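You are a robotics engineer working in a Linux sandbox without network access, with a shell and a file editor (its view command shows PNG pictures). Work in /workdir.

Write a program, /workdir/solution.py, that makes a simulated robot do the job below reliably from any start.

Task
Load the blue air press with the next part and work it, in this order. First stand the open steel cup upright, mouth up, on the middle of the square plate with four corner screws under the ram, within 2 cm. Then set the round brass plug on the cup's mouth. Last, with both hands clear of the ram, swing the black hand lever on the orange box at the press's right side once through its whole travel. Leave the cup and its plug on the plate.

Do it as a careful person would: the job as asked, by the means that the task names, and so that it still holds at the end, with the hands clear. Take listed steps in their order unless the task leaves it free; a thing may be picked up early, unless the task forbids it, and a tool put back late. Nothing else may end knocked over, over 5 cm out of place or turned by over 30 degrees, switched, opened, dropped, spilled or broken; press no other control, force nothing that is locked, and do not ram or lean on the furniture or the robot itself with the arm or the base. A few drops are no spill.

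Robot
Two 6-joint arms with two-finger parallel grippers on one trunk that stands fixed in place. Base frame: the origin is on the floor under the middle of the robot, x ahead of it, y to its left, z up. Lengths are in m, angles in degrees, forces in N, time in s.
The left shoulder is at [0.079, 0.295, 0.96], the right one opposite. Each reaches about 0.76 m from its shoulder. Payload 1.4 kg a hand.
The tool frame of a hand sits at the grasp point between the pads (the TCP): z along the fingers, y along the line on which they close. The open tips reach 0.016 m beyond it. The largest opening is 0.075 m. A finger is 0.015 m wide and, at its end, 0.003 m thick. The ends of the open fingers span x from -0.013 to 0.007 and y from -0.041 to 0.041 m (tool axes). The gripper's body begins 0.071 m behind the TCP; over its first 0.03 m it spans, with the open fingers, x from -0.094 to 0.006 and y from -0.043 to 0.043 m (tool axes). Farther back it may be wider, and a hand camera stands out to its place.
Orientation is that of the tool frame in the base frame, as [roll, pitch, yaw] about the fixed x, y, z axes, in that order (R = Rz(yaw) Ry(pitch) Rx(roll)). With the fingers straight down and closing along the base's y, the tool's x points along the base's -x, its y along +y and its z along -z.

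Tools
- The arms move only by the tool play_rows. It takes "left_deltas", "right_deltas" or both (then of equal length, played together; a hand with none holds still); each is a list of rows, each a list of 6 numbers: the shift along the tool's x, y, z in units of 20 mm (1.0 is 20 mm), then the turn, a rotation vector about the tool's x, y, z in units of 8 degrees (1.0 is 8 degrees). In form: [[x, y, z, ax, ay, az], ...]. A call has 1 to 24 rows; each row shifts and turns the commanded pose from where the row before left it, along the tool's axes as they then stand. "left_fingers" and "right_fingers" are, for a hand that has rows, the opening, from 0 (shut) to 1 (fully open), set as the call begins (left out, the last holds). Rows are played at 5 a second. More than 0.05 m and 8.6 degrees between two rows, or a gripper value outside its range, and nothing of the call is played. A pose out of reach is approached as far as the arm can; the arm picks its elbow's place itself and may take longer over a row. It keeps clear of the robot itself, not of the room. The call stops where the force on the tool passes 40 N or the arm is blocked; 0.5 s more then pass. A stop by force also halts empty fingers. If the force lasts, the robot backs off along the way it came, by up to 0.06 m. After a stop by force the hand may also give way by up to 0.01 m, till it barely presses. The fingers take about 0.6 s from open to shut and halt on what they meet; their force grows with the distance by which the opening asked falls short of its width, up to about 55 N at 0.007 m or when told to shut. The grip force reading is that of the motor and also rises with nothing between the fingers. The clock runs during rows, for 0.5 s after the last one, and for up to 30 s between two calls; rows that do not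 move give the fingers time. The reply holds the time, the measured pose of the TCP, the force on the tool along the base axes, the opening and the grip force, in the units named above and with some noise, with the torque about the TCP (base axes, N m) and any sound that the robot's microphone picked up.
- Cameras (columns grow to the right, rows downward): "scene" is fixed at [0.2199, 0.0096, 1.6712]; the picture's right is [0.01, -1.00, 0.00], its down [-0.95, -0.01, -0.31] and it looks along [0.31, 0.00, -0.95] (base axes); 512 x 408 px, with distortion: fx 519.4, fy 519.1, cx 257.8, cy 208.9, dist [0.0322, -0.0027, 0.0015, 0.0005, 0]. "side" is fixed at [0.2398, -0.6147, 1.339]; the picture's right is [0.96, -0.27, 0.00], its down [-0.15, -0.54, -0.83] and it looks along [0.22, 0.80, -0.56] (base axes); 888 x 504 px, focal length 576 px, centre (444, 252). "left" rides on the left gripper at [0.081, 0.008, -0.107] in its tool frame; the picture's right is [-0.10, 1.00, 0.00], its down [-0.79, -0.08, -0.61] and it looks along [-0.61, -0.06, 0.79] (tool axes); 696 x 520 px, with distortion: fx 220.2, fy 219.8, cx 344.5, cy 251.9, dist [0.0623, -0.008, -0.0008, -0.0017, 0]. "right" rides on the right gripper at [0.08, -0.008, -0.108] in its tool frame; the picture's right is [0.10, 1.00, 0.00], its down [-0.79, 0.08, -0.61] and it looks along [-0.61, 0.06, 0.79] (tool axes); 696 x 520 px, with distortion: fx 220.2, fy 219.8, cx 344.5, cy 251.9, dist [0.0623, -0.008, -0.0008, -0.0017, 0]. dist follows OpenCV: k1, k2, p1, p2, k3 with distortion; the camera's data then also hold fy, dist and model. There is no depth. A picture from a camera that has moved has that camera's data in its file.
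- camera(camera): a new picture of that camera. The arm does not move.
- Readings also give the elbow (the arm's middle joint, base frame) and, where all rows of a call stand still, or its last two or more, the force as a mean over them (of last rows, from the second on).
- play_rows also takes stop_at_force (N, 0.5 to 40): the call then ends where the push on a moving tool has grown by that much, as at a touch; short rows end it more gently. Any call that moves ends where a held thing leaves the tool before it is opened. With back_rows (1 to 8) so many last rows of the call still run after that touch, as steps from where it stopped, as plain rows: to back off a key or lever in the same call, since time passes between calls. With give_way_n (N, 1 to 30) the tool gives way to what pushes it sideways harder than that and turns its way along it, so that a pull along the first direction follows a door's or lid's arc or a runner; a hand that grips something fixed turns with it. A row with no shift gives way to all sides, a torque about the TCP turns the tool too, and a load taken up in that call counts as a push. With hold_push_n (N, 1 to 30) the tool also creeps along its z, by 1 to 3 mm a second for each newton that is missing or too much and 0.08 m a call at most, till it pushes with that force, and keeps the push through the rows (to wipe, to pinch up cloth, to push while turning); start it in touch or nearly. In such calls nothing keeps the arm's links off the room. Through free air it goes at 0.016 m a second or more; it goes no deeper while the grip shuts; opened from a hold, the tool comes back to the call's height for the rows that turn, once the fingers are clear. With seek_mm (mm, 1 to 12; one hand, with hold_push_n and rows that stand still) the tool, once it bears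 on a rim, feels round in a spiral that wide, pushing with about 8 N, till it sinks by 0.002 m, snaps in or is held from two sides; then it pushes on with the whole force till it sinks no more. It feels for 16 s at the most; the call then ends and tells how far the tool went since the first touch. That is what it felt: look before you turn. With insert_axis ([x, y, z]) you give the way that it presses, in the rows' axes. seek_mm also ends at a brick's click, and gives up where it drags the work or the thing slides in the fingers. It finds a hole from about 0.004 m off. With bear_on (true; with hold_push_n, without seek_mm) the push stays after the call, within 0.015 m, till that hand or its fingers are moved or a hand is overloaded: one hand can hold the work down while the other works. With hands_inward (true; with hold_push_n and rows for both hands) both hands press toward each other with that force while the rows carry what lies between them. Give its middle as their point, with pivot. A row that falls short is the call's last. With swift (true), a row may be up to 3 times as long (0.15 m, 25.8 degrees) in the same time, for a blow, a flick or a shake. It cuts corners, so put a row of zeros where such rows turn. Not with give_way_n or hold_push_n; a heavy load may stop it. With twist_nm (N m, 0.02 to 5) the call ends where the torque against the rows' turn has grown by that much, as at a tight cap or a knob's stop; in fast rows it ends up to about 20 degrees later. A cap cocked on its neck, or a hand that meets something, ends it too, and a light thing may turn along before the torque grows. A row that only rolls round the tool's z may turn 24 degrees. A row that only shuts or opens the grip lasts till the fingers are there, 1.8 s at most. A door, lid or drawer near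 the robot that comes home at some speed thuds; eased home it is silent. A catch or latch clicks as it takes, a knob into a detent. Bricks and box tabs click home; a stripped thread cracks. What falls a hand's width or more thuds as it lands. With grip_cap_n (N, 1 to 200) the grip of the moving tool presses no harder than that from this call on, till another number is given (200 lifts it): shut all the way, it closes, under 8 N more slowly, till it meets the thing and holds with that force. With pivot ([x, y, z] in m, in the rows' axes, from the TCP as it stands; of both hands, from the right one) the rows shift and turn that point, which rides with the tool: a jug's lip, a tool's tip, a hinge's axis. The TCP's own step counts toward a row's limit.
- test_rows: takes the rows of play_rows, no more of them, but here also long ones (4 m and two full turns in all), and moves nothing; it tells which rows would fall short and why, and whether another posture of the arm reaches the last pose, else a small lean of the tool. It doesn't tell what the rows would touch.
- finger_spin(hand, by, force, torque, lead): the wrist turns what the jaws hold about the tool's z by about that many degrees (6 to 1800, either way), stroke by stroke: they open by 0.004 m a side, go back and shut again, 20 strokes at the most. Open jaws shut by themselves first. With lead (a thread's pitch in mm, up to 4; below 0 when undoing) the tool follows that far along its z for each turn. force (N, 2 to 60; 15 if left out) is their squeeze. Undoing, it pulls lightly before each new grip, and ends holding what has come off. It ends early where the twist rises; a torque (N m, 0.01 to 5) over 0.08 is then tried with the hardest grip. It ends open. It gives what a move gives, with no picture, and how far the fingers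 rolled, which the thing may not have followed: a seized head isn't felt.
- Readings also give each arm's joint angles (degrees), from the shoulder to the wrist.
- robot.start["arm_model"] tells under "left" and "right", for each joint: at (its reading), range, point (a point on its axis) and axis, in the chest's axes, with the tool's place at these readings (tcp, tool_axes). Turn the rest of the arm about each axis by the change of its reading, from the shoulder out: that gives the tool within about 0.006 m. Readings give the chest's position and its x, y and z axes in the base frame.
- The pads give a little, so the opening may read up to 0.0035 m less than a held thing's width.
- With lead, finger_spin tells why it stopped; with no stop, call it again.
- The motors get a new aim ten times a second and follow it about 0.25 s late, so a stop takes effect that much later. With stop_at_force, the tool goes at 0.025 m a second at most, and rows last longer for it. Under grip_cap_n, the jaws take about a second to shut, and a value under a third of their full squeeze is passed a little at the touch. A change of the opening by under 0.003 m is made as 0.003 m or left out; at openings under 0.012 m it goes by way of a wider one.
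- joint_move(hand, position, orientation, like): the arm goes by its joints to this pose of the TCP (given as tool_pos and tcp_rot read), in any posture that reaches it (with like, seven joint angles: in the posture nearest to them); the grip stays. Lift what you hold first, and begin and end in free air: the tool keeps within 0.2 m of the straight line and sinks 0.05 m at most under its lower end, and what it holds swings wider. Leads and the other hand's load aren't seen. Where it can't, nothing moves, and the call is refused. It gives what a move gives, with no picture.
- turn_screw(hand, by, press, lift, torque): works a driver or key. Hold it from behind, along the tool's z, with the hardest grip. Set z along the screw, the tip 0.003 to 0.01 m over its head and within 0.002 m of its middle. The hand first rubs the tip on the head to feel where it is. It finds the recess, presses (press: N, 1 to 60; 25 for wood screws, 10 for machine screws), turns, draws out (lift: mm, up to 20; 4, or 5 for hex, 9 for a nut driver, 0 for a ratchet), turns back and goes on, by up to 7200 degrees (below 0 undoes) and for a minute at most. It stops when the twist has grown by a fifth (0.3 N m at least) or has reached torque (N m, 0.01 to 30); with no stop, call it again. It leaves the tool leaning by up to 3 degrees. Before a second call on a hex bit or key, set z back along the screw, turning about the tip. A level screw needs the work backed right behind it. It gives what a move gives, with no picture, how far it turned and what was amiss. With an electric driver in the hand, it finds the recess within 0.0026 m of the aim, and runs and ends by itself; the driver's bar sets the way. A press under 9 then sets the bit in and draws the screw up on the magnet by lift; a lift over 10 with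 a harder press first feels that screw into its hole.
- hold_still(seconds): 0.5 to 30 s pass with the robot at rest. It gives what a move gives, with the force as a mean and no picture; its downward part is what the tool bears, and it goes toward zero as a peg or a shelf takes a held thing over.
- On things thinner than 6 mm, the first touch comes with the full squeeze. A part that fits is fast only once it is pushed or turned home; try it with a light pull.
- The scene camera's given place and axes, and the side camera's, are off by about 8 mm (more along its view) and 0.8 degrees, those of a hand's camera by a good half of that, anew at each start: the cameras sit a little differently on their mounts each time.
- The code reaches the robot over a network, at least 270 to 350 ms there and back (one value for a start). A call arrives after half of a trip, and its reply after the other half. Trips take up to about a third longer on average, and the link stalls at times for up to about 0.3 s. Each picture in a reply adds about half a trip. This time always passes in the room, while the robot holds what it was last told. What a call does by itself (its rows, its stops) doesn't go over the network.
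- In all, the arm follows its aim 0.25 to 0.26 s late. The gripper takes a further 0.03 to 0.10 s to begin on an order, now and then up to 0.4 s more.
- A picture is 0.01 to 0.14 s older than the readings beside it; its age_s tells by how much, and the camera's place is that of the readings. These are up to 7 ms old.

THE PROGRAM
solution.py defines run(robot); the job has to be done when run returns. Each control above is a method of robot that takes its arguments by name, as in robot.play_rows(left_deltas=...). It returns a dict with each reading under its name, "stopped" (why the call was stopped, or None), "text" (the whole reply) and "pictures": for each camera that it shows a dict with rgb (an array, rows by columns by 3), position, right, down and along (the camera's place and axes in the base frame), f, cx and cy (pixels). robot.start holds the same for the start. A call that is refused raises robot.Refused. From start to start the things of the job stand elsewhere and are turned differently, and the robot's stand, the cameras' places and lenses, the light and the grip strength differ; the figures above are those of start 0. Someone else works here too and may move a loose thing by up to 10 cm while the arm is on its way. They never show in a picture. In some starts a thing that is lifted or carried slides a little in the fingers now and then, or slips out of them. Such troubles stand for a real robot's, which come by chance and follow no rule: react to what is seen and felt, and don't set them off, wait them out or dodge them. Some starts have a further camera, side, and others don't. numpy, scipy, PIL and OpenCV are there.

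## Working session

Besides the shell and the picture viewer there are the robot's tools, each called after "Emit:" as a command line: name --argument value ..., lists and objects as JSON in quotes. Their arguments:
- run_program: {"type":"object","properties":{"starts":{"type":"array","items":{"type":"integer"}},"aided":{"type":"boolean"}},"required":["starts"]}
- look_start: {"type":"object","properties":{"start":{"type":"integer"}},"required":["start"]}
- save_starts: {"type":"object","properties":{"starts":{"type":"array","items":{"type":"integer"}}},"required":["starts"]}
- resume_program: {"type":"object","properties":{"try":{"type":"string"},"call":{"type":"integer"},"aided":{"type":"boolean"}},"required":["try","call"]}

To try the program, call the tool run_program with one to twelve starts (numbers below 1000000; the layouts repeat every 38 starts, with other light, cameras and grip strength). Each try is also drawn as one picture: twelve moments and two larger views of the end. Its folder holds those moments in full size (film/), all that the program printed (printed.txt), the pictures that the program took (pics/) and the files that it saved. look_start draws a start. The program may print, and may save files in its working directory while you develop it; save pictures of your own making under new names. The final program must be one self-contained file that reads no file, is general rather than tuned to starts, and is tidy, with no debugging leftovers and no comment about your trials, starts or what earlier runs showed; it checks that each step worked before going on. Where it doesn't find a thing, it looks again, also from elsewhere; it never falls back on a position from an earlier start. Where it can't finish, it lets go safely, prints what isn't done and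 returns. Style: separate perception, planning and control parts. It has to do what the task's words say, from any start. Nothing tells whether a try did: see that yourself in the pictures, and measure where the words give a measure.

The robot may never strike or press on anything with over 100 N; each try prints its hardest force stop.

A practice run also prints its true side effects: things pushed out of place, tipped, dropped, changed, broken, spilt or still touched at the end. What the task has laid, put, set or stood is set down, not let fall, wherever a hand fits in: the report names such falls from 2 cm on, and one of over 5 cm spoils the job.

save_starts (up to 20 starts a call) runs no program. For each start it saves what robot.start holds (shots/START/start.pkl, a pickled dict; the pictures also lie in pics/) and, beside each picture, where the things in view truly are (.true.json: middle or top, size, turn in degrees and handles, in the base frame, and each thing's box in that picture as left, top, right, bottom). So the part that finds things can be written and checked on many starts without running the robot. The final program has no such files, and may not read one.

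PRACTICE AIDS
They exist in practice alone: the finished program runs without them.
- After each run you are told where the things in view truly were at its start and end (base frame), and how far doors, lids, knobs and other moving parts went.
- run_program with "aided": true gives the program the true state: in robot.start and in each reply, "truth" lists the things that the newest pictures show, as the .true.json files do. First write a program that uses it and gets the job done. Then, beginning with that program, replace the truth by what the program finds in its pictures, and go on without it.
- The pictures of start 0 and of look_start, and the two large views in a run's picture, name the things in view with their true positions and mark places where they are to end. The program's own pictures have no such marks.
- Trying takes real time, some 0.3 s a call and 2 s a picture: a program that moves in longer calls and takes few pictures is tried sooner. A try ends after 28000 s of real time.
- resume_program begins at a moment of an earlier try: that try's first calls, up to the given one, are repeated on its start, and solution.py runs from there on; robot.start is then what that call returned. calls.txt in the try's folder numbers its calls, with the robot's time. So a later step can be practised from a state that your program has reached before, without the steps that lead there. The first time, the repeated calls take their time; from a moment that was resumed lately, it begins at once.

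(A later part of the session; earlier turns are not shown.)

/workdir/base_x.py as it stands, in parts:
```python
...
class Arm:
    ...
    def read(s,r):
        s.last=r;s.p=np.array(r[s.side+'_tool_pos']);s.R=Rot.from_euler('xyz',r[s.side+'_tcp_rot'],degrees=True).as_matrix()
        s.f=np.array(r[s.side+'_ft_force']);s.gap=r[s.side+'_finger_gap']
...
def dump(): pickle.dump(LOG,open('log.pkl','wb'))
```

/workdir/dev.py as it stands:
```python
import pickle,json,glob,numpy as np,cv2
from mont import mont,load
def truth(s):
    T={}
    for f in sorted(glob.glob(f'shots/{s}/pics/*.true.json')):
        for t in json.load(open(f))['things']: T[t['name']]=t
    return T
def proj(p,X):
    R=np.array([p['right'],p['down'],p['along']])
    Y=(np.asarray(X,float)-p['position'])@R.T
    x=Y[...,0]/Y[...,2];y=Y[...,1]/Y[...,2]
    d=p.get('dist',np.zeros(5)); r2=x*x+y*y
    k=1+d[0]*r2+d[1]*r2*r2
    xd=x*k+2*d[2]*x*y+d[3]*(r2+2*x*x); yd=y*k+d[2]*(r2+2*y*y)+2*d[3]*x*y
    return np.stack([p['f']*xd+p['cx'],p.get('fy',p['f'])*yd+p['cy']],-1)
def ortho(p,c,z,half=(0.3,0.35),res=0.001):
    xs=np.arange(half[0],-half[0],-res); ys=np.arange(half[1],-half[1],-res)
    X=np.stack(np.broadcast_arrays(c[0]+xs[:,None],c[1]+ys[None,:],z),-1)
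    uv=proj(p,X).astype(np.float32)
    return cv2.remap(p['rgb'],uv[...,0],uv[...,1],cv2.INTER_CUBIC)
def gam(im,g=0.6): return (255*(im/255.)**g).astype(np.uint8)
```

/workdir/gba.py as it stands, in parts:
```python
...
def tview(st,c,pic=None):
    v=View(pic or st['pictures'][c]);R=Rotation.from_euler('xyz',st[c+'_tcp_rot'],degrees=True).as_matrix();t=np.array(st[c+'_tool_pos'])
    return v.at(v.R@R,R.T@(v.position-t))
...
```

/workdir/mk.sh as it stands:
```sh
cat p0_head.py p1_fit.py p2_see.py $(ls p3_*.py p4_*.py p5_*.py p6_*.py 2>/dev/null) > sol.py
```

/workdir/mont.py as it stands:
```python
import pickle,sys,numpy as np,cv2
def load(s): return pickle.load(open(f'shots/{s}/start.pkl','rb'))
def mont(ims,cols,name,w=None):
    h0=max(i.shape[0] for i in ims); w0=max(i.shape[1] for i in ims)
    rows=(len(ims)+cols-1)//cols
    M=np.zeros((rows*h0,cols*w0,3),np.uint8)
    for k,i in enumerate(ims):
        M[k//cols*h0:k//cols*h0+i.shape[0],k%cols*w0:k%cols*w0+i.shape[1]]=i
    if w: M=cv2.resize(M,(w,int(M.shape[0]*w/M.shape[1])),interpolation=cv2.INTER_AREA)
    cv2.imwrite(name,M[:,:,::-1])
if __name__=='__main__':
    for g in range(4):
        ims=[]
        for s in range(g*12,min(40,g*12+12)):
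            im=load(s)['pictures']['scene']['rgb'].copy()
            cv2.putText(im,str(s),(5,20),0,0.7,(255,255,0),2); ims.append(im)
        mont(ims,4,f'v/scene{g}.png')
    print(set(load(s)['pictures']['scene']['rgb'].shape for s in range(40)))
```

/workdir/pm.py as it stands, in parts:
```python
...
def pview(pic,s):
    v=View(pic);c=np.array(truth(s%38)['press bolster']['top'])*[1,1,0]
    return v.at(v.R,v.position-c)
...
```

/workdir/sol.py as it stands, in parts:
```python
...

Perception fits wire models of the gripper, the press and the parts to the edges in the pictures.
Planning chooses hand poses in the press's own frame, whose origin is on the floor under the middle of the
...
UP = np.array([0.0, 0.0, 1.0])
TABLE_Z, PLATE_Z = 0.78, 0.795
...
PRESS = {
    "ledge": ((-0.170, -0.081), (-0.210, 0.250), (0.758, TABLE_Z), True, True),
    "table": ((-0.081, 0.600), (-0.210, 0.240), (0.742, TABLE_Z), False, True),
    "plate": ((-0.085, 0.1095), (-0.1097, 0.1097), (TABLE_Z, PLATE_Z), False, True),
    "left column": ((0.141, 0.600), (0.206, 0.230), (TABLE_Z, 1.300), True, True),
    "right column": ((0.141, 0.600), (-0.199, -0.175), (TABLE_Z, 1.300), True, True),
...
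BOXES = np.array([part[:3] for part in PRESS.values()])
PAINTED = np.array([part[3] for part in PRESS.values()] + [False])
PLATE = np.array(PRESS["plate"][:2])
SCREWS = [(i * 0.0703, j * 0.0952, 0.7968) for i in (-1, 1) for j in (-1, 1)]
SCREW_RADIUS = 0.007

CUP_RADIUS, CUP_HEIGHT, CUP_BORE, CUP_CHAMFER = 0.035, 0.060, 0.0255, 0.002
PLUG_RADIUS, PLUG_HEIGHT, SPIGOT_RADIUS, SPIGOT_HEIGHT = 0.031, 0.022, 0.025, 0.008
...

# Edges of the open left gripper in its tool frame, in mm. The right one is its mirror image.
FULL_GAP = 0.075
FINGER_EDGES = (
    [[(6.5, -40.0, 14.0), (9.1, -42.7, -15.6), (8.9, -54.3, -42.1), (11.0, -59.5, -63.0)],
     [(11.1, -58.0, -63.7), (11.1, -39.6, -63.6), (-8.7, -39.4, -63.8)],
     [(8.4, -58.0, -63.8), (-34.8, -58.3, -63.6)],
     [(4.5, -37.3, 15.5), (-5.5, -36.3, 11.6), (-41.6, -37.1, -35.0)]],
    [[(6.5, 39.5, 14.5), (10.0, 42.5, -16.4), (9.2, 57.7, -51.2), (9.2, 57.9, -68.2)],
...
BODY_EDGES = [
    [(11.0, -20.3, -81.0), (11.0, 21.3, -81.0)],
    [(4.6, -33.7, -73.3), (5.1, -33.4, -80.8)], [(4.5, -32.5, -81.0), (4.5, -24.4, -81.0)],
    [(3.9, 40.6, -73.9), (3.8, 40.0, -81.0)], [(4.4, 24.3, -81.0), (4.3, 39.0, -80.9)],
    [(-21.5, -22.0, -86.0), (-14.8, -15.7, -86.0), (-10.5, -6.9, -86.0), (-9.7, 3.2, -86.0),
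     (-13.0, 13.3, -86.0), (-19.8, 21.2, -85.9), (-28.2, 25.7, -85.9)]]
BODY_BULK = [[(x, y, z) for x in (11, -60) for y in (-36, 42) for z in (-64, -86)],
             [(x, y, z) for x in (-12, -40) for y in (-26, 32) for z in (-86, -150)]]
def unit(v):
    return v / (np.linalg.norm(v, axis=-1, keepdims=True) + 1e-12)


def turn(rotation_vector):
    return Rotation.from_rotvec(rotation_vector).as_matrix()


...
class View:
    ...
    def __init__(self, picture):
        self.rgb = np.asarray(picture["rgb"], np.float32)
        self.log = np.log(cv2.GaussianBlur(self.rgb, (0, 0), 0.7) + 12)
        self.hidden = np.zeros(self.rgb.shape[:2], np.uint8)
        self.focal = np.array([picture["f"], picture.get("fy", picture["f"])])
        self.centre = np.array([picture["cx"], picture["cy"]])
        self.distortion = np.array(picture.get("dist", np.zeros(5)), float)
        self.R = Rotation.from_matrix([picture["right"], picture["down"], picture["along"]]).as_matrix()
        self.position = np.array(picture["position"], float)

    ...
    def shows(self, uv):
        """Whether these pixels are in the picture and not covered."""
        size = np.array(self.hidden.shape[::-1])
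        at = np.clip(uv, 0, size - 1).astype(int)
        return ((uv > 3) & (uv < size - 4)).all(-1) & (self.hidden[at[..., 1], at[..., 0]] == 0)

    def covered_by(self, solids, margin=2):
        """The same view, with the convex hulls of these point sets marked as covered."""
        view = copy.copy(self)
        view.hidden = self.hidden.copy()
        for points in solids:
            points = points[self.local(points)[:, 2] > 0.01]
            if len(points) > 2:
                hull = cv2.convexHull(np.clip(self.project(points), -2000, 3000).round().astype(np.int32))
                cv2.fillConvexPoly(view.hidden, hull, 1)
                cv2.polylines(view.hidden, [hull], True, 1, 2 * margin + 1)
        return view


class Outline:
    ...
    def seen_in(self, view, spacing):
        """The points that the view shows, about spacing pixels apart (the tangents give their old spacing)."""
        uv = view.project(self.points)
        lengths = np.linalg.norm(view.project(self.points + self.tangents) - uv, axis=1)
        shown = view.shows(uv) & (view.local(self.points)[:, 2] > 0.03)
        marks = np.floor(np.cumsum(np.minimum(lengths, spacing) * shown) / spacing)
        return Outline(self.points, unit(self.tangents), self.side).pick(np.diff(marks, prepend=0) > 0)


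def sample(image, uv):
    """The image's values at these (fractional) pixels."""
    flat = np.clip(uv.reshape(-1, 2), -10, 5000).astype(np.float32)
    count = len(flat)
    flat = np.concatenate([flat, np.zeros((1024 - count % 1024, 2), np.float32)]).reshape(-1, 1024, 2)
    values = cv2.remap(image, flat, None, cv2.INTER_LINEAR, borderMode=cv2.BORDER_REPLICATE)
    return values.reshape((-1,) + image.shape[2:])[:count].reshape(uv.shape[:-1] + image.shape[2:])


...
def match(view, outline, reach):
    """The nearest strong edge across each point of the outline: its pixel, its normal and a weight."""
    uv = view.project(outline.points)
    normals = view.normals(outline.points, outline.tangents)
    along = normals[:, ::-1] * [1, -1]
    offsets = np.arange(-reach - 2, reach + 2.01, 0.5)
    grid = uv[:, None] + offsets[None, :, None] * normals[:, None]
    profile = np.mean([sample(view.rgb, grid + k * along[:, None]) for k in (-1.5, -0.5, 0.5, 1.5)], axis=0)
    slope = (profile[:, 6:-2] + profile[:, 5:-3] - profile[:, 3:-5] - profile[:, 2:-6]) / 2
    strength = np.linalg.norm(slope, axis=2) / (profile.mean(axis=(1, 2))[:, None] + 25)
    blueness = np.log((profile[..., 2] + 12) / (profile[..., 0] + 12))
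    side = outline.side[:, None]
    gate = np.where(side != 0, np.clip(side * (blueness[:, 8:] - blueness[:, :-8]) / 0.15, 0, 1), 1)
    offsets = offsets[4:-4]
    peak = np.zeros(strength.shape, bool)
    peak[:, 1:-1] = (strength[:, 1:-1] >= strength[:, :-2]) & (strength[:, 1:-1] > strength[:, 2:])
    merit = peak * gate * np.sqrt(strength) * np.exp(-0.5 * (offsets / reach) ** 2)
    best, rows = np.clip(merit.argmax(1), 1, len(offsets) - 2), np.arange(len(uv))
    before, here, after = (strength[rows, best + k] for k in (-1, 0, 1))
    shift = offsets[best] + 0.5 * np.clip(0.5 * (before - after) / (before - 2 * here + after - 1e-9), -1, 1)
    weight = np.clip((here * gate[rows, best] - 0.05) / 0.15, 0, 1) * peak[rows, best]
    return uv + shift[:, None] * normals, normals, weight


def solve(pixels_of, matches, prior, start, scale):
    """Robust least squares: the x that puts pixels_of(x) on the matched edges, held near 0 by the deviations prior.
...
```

View /workdir/v/a.png

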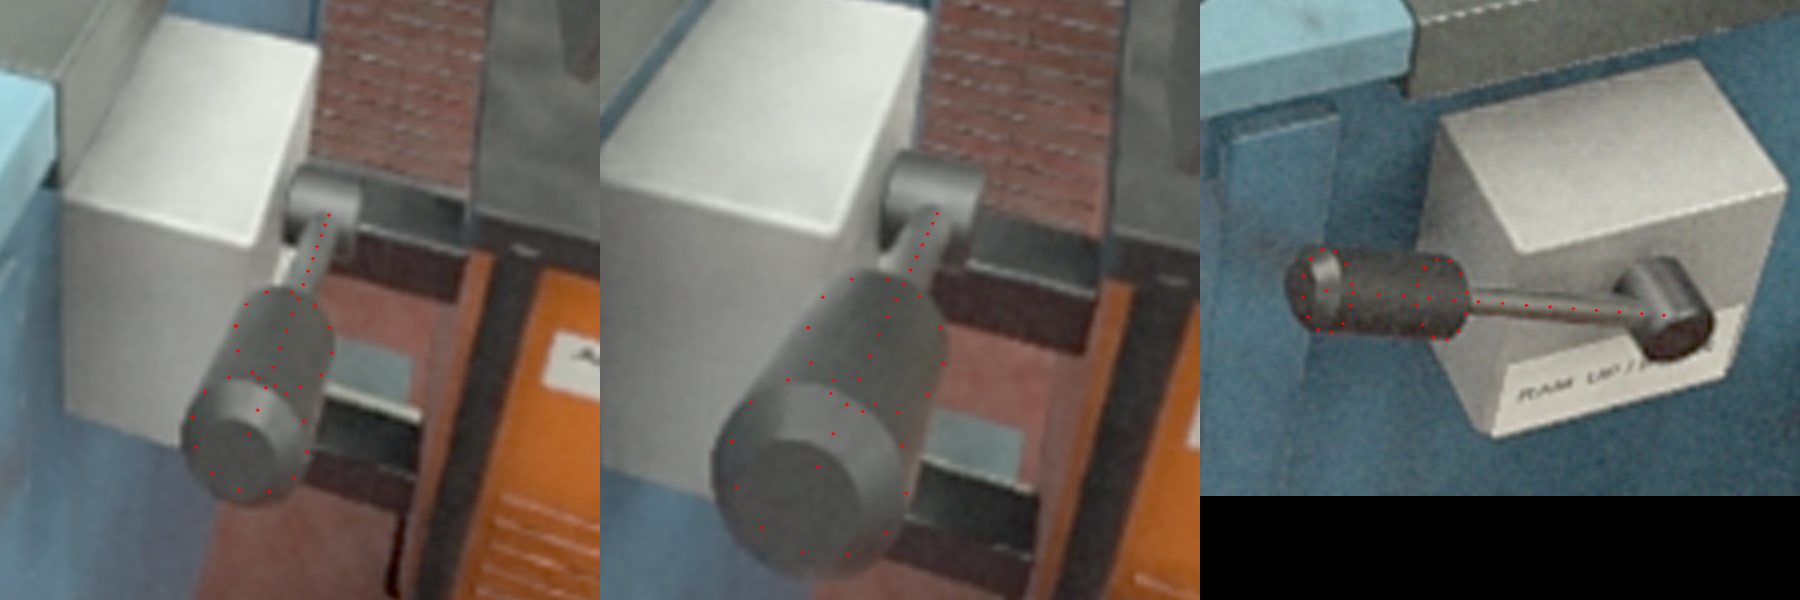

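```bash
cd /workdir && python - <<'E'
s=open('p0_head.py').read()
a=s.index('CUP_RADIUS, CUP_HEIGHT');b=s.index('# Edges of the open left')
s=s[:a]+'''# How surfaces differ from their surroundings, as weights on the logarithms of red, green and blue.
PLAIN, BLUE, BRASS, BRIGHT = np.zeros(3), np.array([-1.0, 0, 1]), np.array([0.7, 0, -0.7]), np.full(3, 0.25)

# Half sections of the round things: radius and height of each corner in mm, and the face that begins there.
CUP_SECTION = [(0, 0, "wall"), (35, 0, "wall"), (35, 57, "rim"), (32, 60, "rim"), (29, 60, "rim"),
               (26, 57, "bore"), (26, 10, "bore"), (0, 10, "wall")]
PLUG_SECTION = [(0, 0, "side"), (25, 0, "side"), (25, 8, "side"), (31, 8, "side"), (31, 20.5, "side"),
                (29.5, 22, "top"), (0, 22, "top")]
LEVER_SECTION = [(0, 15, "rod"), (5, 15, "rod"), (5, 92, "grip"), (10, 92, "grip"), (13, 95, "grip"),
                 (13, 144, "grip"), (8, 149, "grip"), (0, 149, "grip")]
FACES = {"wall": PLAIN, "rim": BRIGHT, "bore": -BRIGHT, "side": BRASS, "top": 0.6 * BRASS, "rod": PLAIN, "grip": PLAIN}
SPIGOT = 0.008

LEVER_PIVOT = np.array([-0.010, -0.275, 0.690])
LEVER_LENGTH, LEVER_TRAVEL = 0.120, 25.0

'''+s[b:]
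s+='''

class Pose:
    """A frame: its origin, and its axes as the columns of R."""

    def __init__(self, position=(0, 0, 0), R=np.eye(3)):
        self.position, self.R = np.array(position, float), R

    def __matmul__(self, other):
        return Pose(self.carry(other.position), self.R @ other.R)

    def carry(self, points):
        return points @ self.R.T + self.position

    def inverse(self):
        return Pose(-self.position @ self.R, self.R.T)

    def shifted(self, shift):
        return Pose(self.position + shift, self.R)

    def lean(self):
        """The angle between its z axis and the vertical."""
        return np.degrees(np.arccos(np.clip(self.R[2, 2], -1, 1)))
'''
open('p0_head.py','w').write(s)
E
cat > p1_fit.py <<'E'


# ---------------------------------------------------------------------------------------------------------------
# Perception: pictures and edge fitting
# ---------------------------------------------------------------------------------------------------------------
class View:
    """A picture with its lens and the camera's pose (axes: right, down, along) in some frame."""

    def __init__(self, picture):
        self.rgb = np.asarray(picture["rgb"], np.float32)
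        self.log = np.log(cv2.GaussianBlur(self.rgb, (0, 0), 0.7) + 12)
        self.hidden = np.zeros(self.rgb.shape[:2], np.uint8)
        self.focal = np.array([picture["f"], picture.get("fy", picture["f"])])
        self.centre = np.array([picture["cx"], picture["cy"]])
        self.distortion = np.array(picture.get("dist", np.zeros(5)), float)
        axes = Rotation.from_matrix([picture["right"], picture["down"], picture["along"]]).as_matrix().T
        self.camera = Pose(picture["position"], axes)

    def at(self, camera):
        view = copy.copy(self)
        view.camera = camera
        return view

    def in_frame(self, frame):
        return self.at(frame.inverse() @ self.camera)

    def nudged(self, step, pivot):
        """With the camera shifted by step[:3] and turned by step[3:], both in the frame pivot."""
        return self.at(pivot @ Pose(step[:3], turn(step[3:])) @ pivot.inverse() @ self.camera)

    def local(self, points):
        return (points - self.camera.position) @ self.camera.R

    def pixels(self, local):
        flat = local[..., :2] / np.maximum(local[..., 2:], 1e-4)
        x, y = np.clip(flat[..., 0], -3, 3), np.clip(flat[..., 1], -3, 3)
        k1, k2, p1, p2, k3 = self.distortion
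        r2 = np.minimum(x * x + y * y, 5.0)
        radial = 1 + r2 * (k1 + r2 * (k2 + r2 * k3))
        skew = np.stack([2 * p1 * x * y + p2 * (r2 + 2 * x * x), 2 * p2 * x * y + p1 * (r2 + 2 * y * y)], -1)
        return (flat * radial[..., None] + skew) * self.focal + self.centre

    def project(self, points):
        return self.pixels(self.local(points))

    def normals(self, points, tangents):
        along = unit(self.project(points + 1e-4 * tangents) - self.project(points))
        return np.stack([-along[..., 1], along[..., 0]], -1)

    def across(self, points, tangents):
        """The shifts that move these edge points by about a pixel along their normals."""
        rays = points - self.camera.position
        return unit(np.cross(rays, tangents)) * np.linalg.norm(rays, axis=1, keepdims=True) / self.focal[0]

    def shows(self, uv):
        """Whether these pixels are in the picture and not covered."""
        size = np.array(self.hidden.shape[::-1])
        at = np.clip(uv, 0, size - 1).astype(int)
        return ((uv > 3) & (uv < size - 4)).all(-1) & (self.hidden[at[..., 1], at[..., 0]] == 0)

    def covered_by(self, bodies, margin=2):
        """The same view, with the convex hulls of these point sets marked as covered."""
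        view = copy.copy(self)
        view.hidden = self.hidden.copy()
        for points in bodies:
            points = points[self.local(points)[:, 2] > 0.01]
            if len(points) > 2:
                hull = cv2.convexHull(np.clip(self.project(points), -2000, 3000).round().astype(np.int32))
                cv2.fillConvexPoly(view.hidden, hull, 1)
                cv2.polylines(view.hidden, [hull], True, 1, 2 * margin + 1)
        return view


class Outline:
    """Points on a model's edges. tints tells how the colour changes along each point's normal (zero: any way)."""

    def __init__(self, points, tangents, tints=None):
        self.points, self.tangents = points, tangents
        self.tints = np.zeros((len(points), 3)) if tints is None else tints

    @staticmethod
    def along(polylines, step):
        starts, spans = (np.concatenate(parts) for parts in zip(*[(line[:-1], np.diff(line, axis=0)) for line in polylines]))
        counts = np.maximum(1, np.round(np.linalg.norm(spans, axis=1) / step)).astype(int)
        tangents = np.repeat(spans / counts[:, None], counts, axis=0)
        places = np.arange(counts.sum()) - np.repeat(np.cumsum(counts) - counts, counts) + 0.5
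        return Outline(np.repeat(starts, counts, axis=0) + places[:, None] * tangents, tangents)

    def pick(self, keep):
        return Outline(self.points[keep], self.tangents[keep], self.tints[keep])

    def seen_in(self, view, spacing):
        """The points that the view shows, about spacing pixels apart (the tangents give their old spacing)."""
        uv = view.project(self.points)
        lengths = np.linalg.norm(view.project(self.points + self.tangents) - uv, axis=1)
        shown = view.shows(uv) & (view.local(self.points)[:, 2] > 0.03)
        marks = np.floor(np.cumsum(np.minimum(lengths, spacing) * shown) / spacing)
        return Outline(self.points, unit(self.tangents), self.tints).pick(np.diff(marks, prepend=0) > 0)


def sample(image, uv):
    """The image's values at these (fractional) pixels."""
    flat = np.clip(uv.reshape(-1, 2), -10, 5000).astype(np.float32)
    count = len(flat)
    flat = np.concatenate([flat, np.zeros((1024 - count % 1024, 2), np.float32)]).reshape(-1, 1024, 2)
    values = cv2.remap(image, flat, None, cv2.INTER_LINEAR, borderMode=cv2.BORDER_REPLICATE)
    return values.reshape((-1,) + image.shape[2:])[:count].reshape(uv.shape[:-1] + image.shape[2:])


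def contrast(view, uv, normals, tints, reach):
    """How much of an edge lies within reach pixels of uv: 0 to 1, below 0 where its colours are the wrong way round."""
    step = sample(view.log, uv + reach * normals) - sample(view.log, uv - reach * normals)
    tinted = np.clip((step * tints).sum(-1) / 0.35, -0.5, 1)
    plain = 0.5 * np.minimum(np.abs(step).mean(-1) / 0.3, 1)
    return np.where(tints.any(-1), tinted, plain) * view.shows(uv)


def match(view, outline, reach):
    """The nearest strong edge across each point of the outline: its pixel, its normal and a weight."""
    uv = view.project(outline.points)
    normals = view.normals(outline.points, outline.tangents)
    along = normals[:, ::-1] * [1, -1]
    offsets = np.arange(-reach - 2, reach + 2.01, 0.5)
    grid = uv[:, None] + offsets[None, :, None] * normals[:, None]
    profile = np.mean([sample(view.rgb, grid + k * along[:, None]) for k in (-1.5, -0.5, 0.5, 1.5)], axis=0)
    slope = (profile[:, 6:-2] + profile[:, 5:-3] - profile[:, 3:-5] - profile[:, 2:-6]) / 2
    strength = np.linalg.norm(slope, axis=2) / (profile.mean(axis=(1, 2))[:, None] + 25)
    tinge = (np.log(profile + 12) * outline.tints[:, None]).sum(2)
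    gate = np.where(outline.tints.any(1)[:, None], np.clip((tinge[:, 8:] - tinge[:, :-8]) / 0.15, 0, 1), 1)
    offsets = offsets[4:-4]
    peak = np.zeros(strength.shape, bool)
    peak[:, 1:-1] = (strength[:, 1:-1] >= strength[:, :-2]) & (strength[:, 1:-1] > strength[:, 2:])
    merit = peak * gate * np.sqrt(strength) * np.exp(-0.5 * (offsets / reach) ** 2)
    best, rows = np.clip(merit.argmax(1), 1, len(offsets) - 2), np.arange(len(uv))
    before, here, after = (strength[rows, best + k] for k in (-1, 0, 1))
    shift = offsets[best] + 0.5 * np.clip(0.5 * (before - after) / (before - 2 * here + after - 1e-9), -1, 1)
    weight = np.clip((here * gate[rows, best] - 0.05) / 0.15, 0, 1) * peak[rows, best]
    return uv + shift[:, None] * normals, normals, weight


def stepped_pixels(view, pivot, points, steps):
    """The points' pixels in the view nudged by each of these steps."""
    moved = (pivot.inverse().carry(points) - steps[:, None, :3]) @ turn(steps[:, 3:])
    return view.pixels((view.camera.inverse() @ pivot).carry(moved))


def search_step(view, outline_of, pivot, spread, reaches, seed, tries=500):
    """Coarse fit of the camera's pose: rounds of random steps, each drawn around the best of the round before."""
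    random = np.random.default_rng(seed)
    mean, scatter = np.zeros(6), np.eye(6)
    for reach in reaches:
        current = view.nudged(mean * spread, pivot)
        outline = outline_of(current)
        if len(outline.points) < 10:
            break
        normals = current.normals(outline.points, outline.tangents)
        draws = random.multivariate_normal(mean, scatter, tries)
        uv = stepped_pixels(view, pivot, outline.points, draws * spread)
        scores = contrast(view, uv, normals, outline.tints, reach).mean(1) - 0.002 * (draws ** 2).sum(1)
        best = draws[np.argsort(-scores)[:tries // 25]]
        mean, scatter = best[:len(best) // 3].mean(0), 0.3 * scatter + np.cov(best.T)
    return mean * spread


def refine_step(view, outline_of, pivot, prior, reaches, step):
    """Fine fit of the camera's pose from step on, by robust least squares, held near view's by the deviations prior.

    Gives the nudged view and the share of the outline that lies on edges."""
    stiffness, share = 4 / np.square(prior), 0.0
    for reach in reaches:
        current = view.nudged(step, pivot)
        outline = outline_of(current)
        if len(outline.points) < 10:
            return current, 0.0
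        places, normals, weight = match(current, outline, reach)
        for _ in range(4):
            probes = step + 1e-5 * np.eye(7, 6, -1)
            misses = ((stepped_pixels(view, pivot, outline.points, probes) - places) * normals).sum(2)
            miss, slopes = misses[0], (misses[1:] - misses[0]) / 1e-5
            pulls = slopes * weight / (1 + (miss / max(0.7 * reach, 1.0)) ** 2) ** 2
            step = step - np.linalg.solve(pulls @ slopes.T + np.diag(stiffness), pulls @ miss + stiffness * step)
        share = float(np.mean(weight * np.exp(-0.5 * miss ** 2)))
    return view.nudged(step, pivot), share


def best_fit(fits):
    return max(fits, key=lambda fit: fit[1])
E
cat > p2_see.py <<'E'


# ---------------------------------------------------------------------------------------------------------------
# Perception: the gripper and the press
# ---------------------------------------------------------------------------------------------------------------
def gripper_parts(side, gap):
    """The edges of the two fingers and of the body, and the body's bulk, in the tool frame."""
    scale = np.array([1, 1 if side == "left" else -1, 1]) / 1000
    travel = np.array([0, 1000 * (FULL_GAP - gap) / 2, 0])
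    fingers = [[(np.array(line) + way * travel) * scale for line in lines] for way, lines in zip((1, -1), FINGER_EDGES)]
    return fingers, [np.array(line) * scale for line in BODY_EDGES], [np.array(body) * scale for body in BODY_BULK]


def fit_mount(view, side, gap):
    """Where the hand's camera truly sits, from the gripper in its picture (view is in the tool frame)."""
    fingers, body, _ = gripper_parts(side, gap)
    edges = Outline.along(fingers[0] + fingers[1] + body, 0.001)

    def outline_of(current):
        return edges.seen_in(current, 5)

    spread, prior = np.array([4, 4, 4, 3, 3, 4]) / 1000, np.array([6, 6, 16, 10, 10, 10]) / 1000
    fits = []
    for start in np.outer(np.arange(-0.021, 0.025, 0.007), np.eye(6)[2]):
        step = start + search_step(view.nudged(start, view.camera), outline_of, view.camera, spread, (6, 4, 3, 2), 0)
        fits.append(refine_step(view, outline_of, view.camera, prior, (4, 2, 2), step))
    return best_fit(fits)


def without_gripper(view, side, gap):
    """The view (in the tool frame) with the gripper marked as covering what lies behind it."""
    fingers, _, bulk = gripper_parts(side, gap)
    return view.covered_by([np.concatenate(lines) for lines in fingers] + bulk, margin=1)


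def ring(radius, count):
    angles = np.linspace(0, 2 * np.pi, count + 1)
    return radius * np.stack([np.cos(angles), np.sin(angles), 0 * angles], 1)


def press_edges():
    lines = [np.array(screw) + ring(SCREW_RADIUS, 12) for screw in SCREWS]
    for *ranges, _, fitted in PRESS.values():
        corners = np.stack(np.meshgrid(*ranges, indexing="ij"), -1)
        if fitted:
            lines += [line for axis in range(3) for line in np.moveaxis(corners, axis, 2).reshape(4, 2, 3)]
    edges = Outline.along(lines, 0.003)
    return edges.pick((edges.points[:, 0] < 0.3) & (edges.points[:, 2] < 1.15))


PRESS_EDGES = press_edges()


def cast(origin, targets):
    """The press's box that each ray from origin through a target meets first (-1: none), and where (1: the target)."""
    rays = targets - origin
    rays = np.where(np.abs(rays) < 1e-9, 1e-9, rays)
    t = (BOXES - origin[:, None]) / rays[:, None, :, None]
    near, far = t.min(3).max(2), t.max(3).min(2)
    near = np.where((near < far) & (near > 0), near, np.inf)
    return np.where(np.isfinite(near.min(1)), near.argmin(1), -1), near.min(1)


def clear_of_press(eye, points, slack):
    """Whether these points can be seen from eye, if they may lie slack deep in the press."""
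    return cast(eye, points)[1] > 1 - slack / np.linalg.norm(points - eye, axis=1)


def press_outline(view, spacing=5):
    """The press's edges that this view shows, tinted toward the side on which the blue paint lies."""
    eye = view.camera.position
    outline = PRESS_EDGES.seen_in(view, spacing)
    outline = outline.pick(clear_of_press(eye, outline.points, 0.001))
    across = view.across(outline.points, outline.tangents)
    ahead, behind = (PAINTED[cast(eye, outline.points + way * across)[0]] for way in (1, -1))
    return Outline(outline.points, outline.tangents, np.outer(ahead * 1.0 - behind, BLUE))


def fit_press(view, shift, swing, rounds):
    """The camera's true pose in the press's frame, where view's is off by about shift (m) and swing (degrees)."""
    spread = np.array([shift] * 3 + [np.radians(swing)] * 3)
    reaches = np.geomspace(np.clip(view.focal[0] * (spread[3] + shift / 0.4), 4, 14), 2, 6)
    steps = [search_step(view, lambda v: press_outline(v, 9), view.camera, spread, reaches, seed) for seed in range(rounds)]
    return best_fit(refine_step(view, press_outline, view.camera, 2 * spread, (6, 4, 3, 2, 2), step)
                    for step in [np.zeros(6)] + steps)


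def level_grid(xs, ys):
    return np.stack(np.meshgrid(xs, ys, 0), -1).reshape(-1, 3)


def locate_press(view):
    """The press's frame in the base frame from a fixed camera, and the share of its edges found."""
    shifts = level_grid(np.arange(-0.05, 0.051, 0.01), np.arange(-0.05, 0.051, 0.01))
    found = []
    for yaw in np.radians(np.arange(-20, 21, 4)):
        for centre in level_grid(np.arange(0.5, 0.71, 0.1), np.arange(-0.15, 0.26, 0.1)):
            frame = Pose(centre, turn(yaw * UP))
            seen = view.in_frame(frame)
            outline = press_outline(seen, 8)
            outline = outline.pick(outline.tints.any(1))
            normals = seen.normals(outline.points, outline.tangents)
            scores = contrast(seen, seen.project(outline.points + shifts[:, None]), normals, outline.tints, 5)
            scores = scores.sum(1) / (len(normals) + 20)
            found.append((frame @ Pose(shifts[scores.argmax()]), scores.max()))
    found.sort(key=lambda entry: -entry[1])
    seen, share = best_fit(fit_press(view.in_frame(frame), 0.008, 1.0, 1) for frame, _ in found[:4])
    tipped = view.camera @ seen.camera.inverse()
    yaw = np.arctan2(tipped.R[1, 0] - tipped.R[0, 1], tipped.R[0, 0] + tipped.R[1, 1])
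    ray = tipped.carry(PLATE_Z * UP) - view.camera.position
    middle = view.camera.position + ray * (PLATE_Z - view.camera.position[2]) / ray[2]
    return Pose(middle * [1, 1, 0], turn(yaw * UP)), share
E
cat > p3_parts.py <<'E'


# ---------------------------------------------------------------------------------------------------------------
# Perception: the cup, the plug and the lever
# ---------------------------------------------------------------------------------------------------------------
class Solid:
    """A round thing. Its frame has the origin in the middle of its foot and z along its axis."""

    CELL = 0.00025

    def __init__(self, name, section):
        self.name = name
        self.corners = np.array([corner[:2] for corner in section]) / 1000
        self.radius, self.height = self.corners.max(0)
        self.faces = np.zeros((int(self.height / self.CELL) + 3, int(self.radius / self.CELL) + 3), np.uint8)
        self.tints = np.array([PLAIN] + list(FACES.values()))
        cells = (np.stack(np.indices(self.faces.shape)[::-1], -1) - [0, 1] + 0.5) * self.CELL
        starts, spans = self.corners[:-1], np.diff(self.corners, axis=0)
        offsets = cells[:, :, None] - starts
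        offsets -= np.clip((offsets * spans).sum(-1) / (spans ** 2).sum(-1), 0, 1)[..., None] * spans
        nearest = np.linalg.norm(offsets, axis=-1).argmin(-1)
        cv2.fillPoly(self.faces, [np.round((self.corners / self.CELL + [-0.5, 0.5]) * 16).astype(np.int32)], 1, shift=4)
        self.faces *= np.array([1 + list(FACES).index(corner[2]) for corner in section], np.uint8)[nearest]
        self.rings = [ring(r, 48) + z * UP for r, z in self.corners if r > 0]
        self.walls = [(a[0], a[1], b[1]) for a, b in zip(self.corners, self.corners[1:]) if a[0] == b[0] and a[1] < b[1]]
        self.hull = np.concatenate(self.rings)

    def cast(self, eye, targets):
        """The face that each ray from eye through a target meets first (0: none), and how far behind the target."""
        depths = np.arange(-0.1, 0.1, 0.0007)
        path = targets[:, None] + depths[:, None] * unit(targets - eye)[:, None]
        rows = np.clip(path[..., 2] / self.CELL + 1, 0, self.faces.shape[0] - 1).astype(int)
        columns = np.minimum(np.hypot(path[..., 0], path[..., 1]) / self.CELL, self.faces.shape[1] - 1).astype(int)
        met = self.faces[rows, columns]
        first = (met > 0).argmax(1)
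        return met[np.arange(len(met)), first], np.where(met.any(1), depths[first], np.inf)

    def outline(self, view, spacing=3):
        """The edges between its faces and round its picture, for a view in its own frame."""
        eye = view.camera.position
        lines = list(self.rings)
        for radius, low, high in self.walls:
            grazing = np.arccos(min(1.0, radius / (np.hypot(*eye[:2]) + 1e-9)))
            for angle in np.arctan2(eye[1], eye[0]) + np.array([-grazing, grazing]):
                lines.append(np.array([(radius * np.cos(angle), radius * np.sin(angle), z) for z in (low, high)]))
        edges = Outline.along(lines, 0.001).seen_in(view, spacing)
        across = 0.0005 * unit(view.across(edges.points, edges.tangents))
        (ahead, far), (behind, near) = (self.cast(eye, edges.points + way * across) for way in (1, -1))
        shown = (ahead != behind) & (np.maximum(far, near) > -0.002) & (np.minimum(far, near) > -0.009)
        return Outline(edges.points, edges.tangents, self.tints[ahead] - self.tints[behind]).pick(shown)


CUP, PLUG, LEVER = Solid("cup", CUP_SECTION), Solid("plug", PLUG_SECTION), Solid("lever", LEVER_SECTION)


def part_outline(solid, pose, view, spacing=3):
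    """The solid's outline (view is in its frame) without what the press hides when it has this pose."""
    outline = solid.outline(view, spacing)
    return outline.pick(clear_of_press(pose.carry(view.camera.position), pose.carry(outline.points), 0.012))


def fit_part(view, solid, pose, shift, swing, rounds=2):
    """The solid's pose near this one, which is off by about shift (m) along and swing (degrees) about its axes."""
    own, pivot = view.in_frame(pose), Pose(solid.height * UP / 2)
    spread = np.r_[shift, np.radians(swing), 1e-4]

    def outline_of(current):
        return part_outline(solid, view.camera @ current.camera.inverse(), current)

    steps = [search_step(own, outline_of, pivot, spread, (3, 2, 1.5), seed, tries=400) for seed in range(rounds)]
    seen, share = best_fit(refine_step(own, outline_of, pivot, 2 * spread, (3, 2, 2), step) for step in [np.zeros(6)] + steps)
    return view.camera @ seen.camera.inverse(), share


def fit_standing(view, solid, pose):
    return fit_part(view, solid, Pose(pose.position), (0.004, 0.004, 0.0015), (0.5, 0.5))


def ground_under(points, radius):
    """The height at which a thing with this radius stands at these places."""
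    return np.where(plate_distance(points) < radius, PLATE_Z, TABLE_Z)


def plate_distance(points):
    return np.linalg.norm(points[..., :2] - np.clip(points[..., :2], PLATE[:, 0], PLATE[:, 1]), axis=-1)


def search_table(view, solid):
    """The best fit of the solid standing anywhere on the press's ledge, table or plate."""
    shifts = level_grid(np.arange(-0.024, 0.025, 0.003), np.arange(-0.024, 0.025, 0.003))
    found = []
    for centre in level_grid(np.arange(-0.15, 0.16, 0.05), np.arange(-0.175, 0.23, 0.05)):
        distances = plate_distance(centre + shifts)
        for height, allowed in ((TABLE_Z, distances > 0.02), (PLATE_Z, distances < 0.005)):
            pose = Pose(centre + height * UP)
            own = view.in_frame(pose)
            outline = part_outline(solid, pose, own, 4) if allowed.any() else None
            if outline is not None and len(outline.points) >= 10:
                uv = own.project(outline.points + shifts[allowed, None])
                scores = contrast(own, uv, own.normals(outline.points, outline.tangents), outline.tints, 1.5)
                scores = scores.sum(1) / (len(outline.points) + 10)
                found.append((pose.shifted(shifts[allowed][scores.argmax()]), scores.max()))
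    found.sort(key=lambda entry: -entry[1])
    return best_fit([(None, 0.0)] + [fit_standing(view, solid, pose) for pose, _ in found[:3]])
E
cat > dv.py <<'E'
from sol import *
from dev import load,truth,mont,gam
import pickle,time,sys
np.set_printoptions(precision=4,suppress=True,linewidth=200)
def draw(v,P,col=(255,0,0),z=2,flip=False,crop=None,g=0.7,im=None):
    if im is None: im=cv2.resize(gam(v.rgb,g),None,fx=z,fy=z,interpolation=cv2.INTER_CUBIC)
    for u in v.project(P):
        if abs(u).max()<2000: cv2.circle(im,tuple(int(a) for a in ((u+.5)*z*16-8)),16,col,-1,cv2.LINE_AA,4)
    if crop is not None: im=im[max(0,int(crop[1]*z)):int(crop[3]*z),max(0,int(crop[0]*z)):int(crop[2]*z)]
    return im[::-1,::-1].copy() if flip else im
def zoom(v,c,P,half=50,z=5,txt=''):
    u=np.clip(v.project(c),half,np.array(v.rgb.shape[1::-1])-half-1);x0,y0=(u-half).round().astype(int);cr=(x0,y0,x0+2*half,y0+2*half)
    im=draw(v,P,z=z,flip=True,crop=cr,g=0.6);cv2.putText(im,txt,(5,20),0,0.6,(255,255,0),2);return im
def zpart(v,so,p,half=50,z=5,txt=''):
    return zoom(v,p.carry(UP*so.height/2),p.carry(part_outline(so,p,v.in_frame(p)).points),half,z,txt)
def pose(r,c): return Pose(r[c+'_tool_pos'],Rotation.from_euler('xyz',r[c+'_tcp_rot'],degrees=True).as_matrix())
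def origin(s): return np.array(truth(s%38)['press bolster']['top'])*[1,1,0]
def nominal(s,c):
    st=load(s);return View(st['pictures'][c]).in_frame(pose(st,c)).camera
E
sh mk.sh && cat > t3.py <<'E'
from dv import *
L=pickle.load(open('runs/003_start0/log.pkl','rb'))
o=origin(0);M={};V={}
for tag,c,r in L:
    if c not in('left','right'): continue
    v=View(r['pictures'][c]);tool=v.camera@nominal(0,c).inverse();gap=0 if tag=='shut' else 0.075
    if c not in M: M[c],sh=fit_mount(v.in_frame(tool),c,0.075);print(sh)
    v=without_gripper(v.at(M[c].camera),c,gap).at(tool@M[c].camera).in_frame(Pose(o))
    t0=time.time();V[tag],sh=fit_press(v,0.012,3,4);print(tag,((V[tag].camera@M[c].camera.inverse()).position+o-tool.position)*1000,sh,time.time()-t0)
pickle.dump((M,V),open('v/views0.pkl','wb'))
E
python t3.py && cat > t4.py <<'E'
from dv import *
M,V=pickle.load(open('v/views0.pkl','rb'))
o=origin(0);cup=np.array([0.476,0.138,0.78])-o;plug=np.array([0.63,0.239,0.78])-o
ims=[]
for so,tr,tags in((CUP,cup,['survey','pre1','pre2','pre3']),(PLUG,plug,['survey','pre2','plug','plug2'])):
  for t in tags:
    t0=time.time();p,sh=search_table(V[t],so)
    print(so.name,t,(p.position-tr)*1000,round(p.lean(),1),round(sh,2),time.time()-t0);ims.append(zpart(V[t],so,p))
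mont(ims,4,'v/a.png')
E
python t4.py
```

```text
0.8313534364409036
park [-0.5277 -0.369   2.5642] 0.7471048369296621 0.6949050426483154
0.8584044577085836
survey [-0.6243  6.3864 -9.876 ] 0.7370274260166589 0.6643610000610352
pre1 [  1.6303  10.0089 -10.3765] 0.7035557135987013 0.7395632266998291
pre2 [  1.8976   9.6559 -10.3456] 0.6931420087512831 0.7955524921417236
pre3 [  1.8101   9.5862 -10.6662] 0.6495459597419609 0.7952735424041748
pl [  0.9941  11.082  -12.9114] 0.6486488043555655 0.6479012966156006
plug [ -4.0456   3.0522 -10.701 ] 0.5746271613526552 0.7189602851867676
plug2 [ -1.7293   2.1922 -11.7768] 0.6412334187782955 0.8159677982330322
shut [ -1.7964   2.1151 -11.7063] 0.6396208680099117 0.8228750228881836
lev [-1.251   0.7914  3.4332] 0.7292725354637969 0.8257448673248291
lev2 [-1.5952  2.2886  3.8095] 0.7276821584569514 0.8445901870727539
cup survey [-0.5091  0.2756  3.4134] 0.8 0.8 0.7352747917175293
cup pre1 [-1.5179  2.2412  4.1002] 0.8 0.75 0.6826901435852051
cup pre2 [-2.9289  2.8332  4.449 ] 0.8 0.75 0.7251684665679932
cup pre3 [ 34.7766 -13.8833   0.1615] 1.0 0.49 0.6731674671173096
plug survey [ 1.3262  0.4633 -0.3303] 0.2 0.58 0.5152690410614014
plug pre2 [ 3.1741  0.9898 -1.4192] 0.3 0.67 0.4730508327484131
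plug plug [0.5209 0.5914 0.7374] 0.1 0.47 0.6685934066772461
plug plug2 [ 1.8549  0.1411 -0.2551] 0.1 0.5 0.6522915363311768
```

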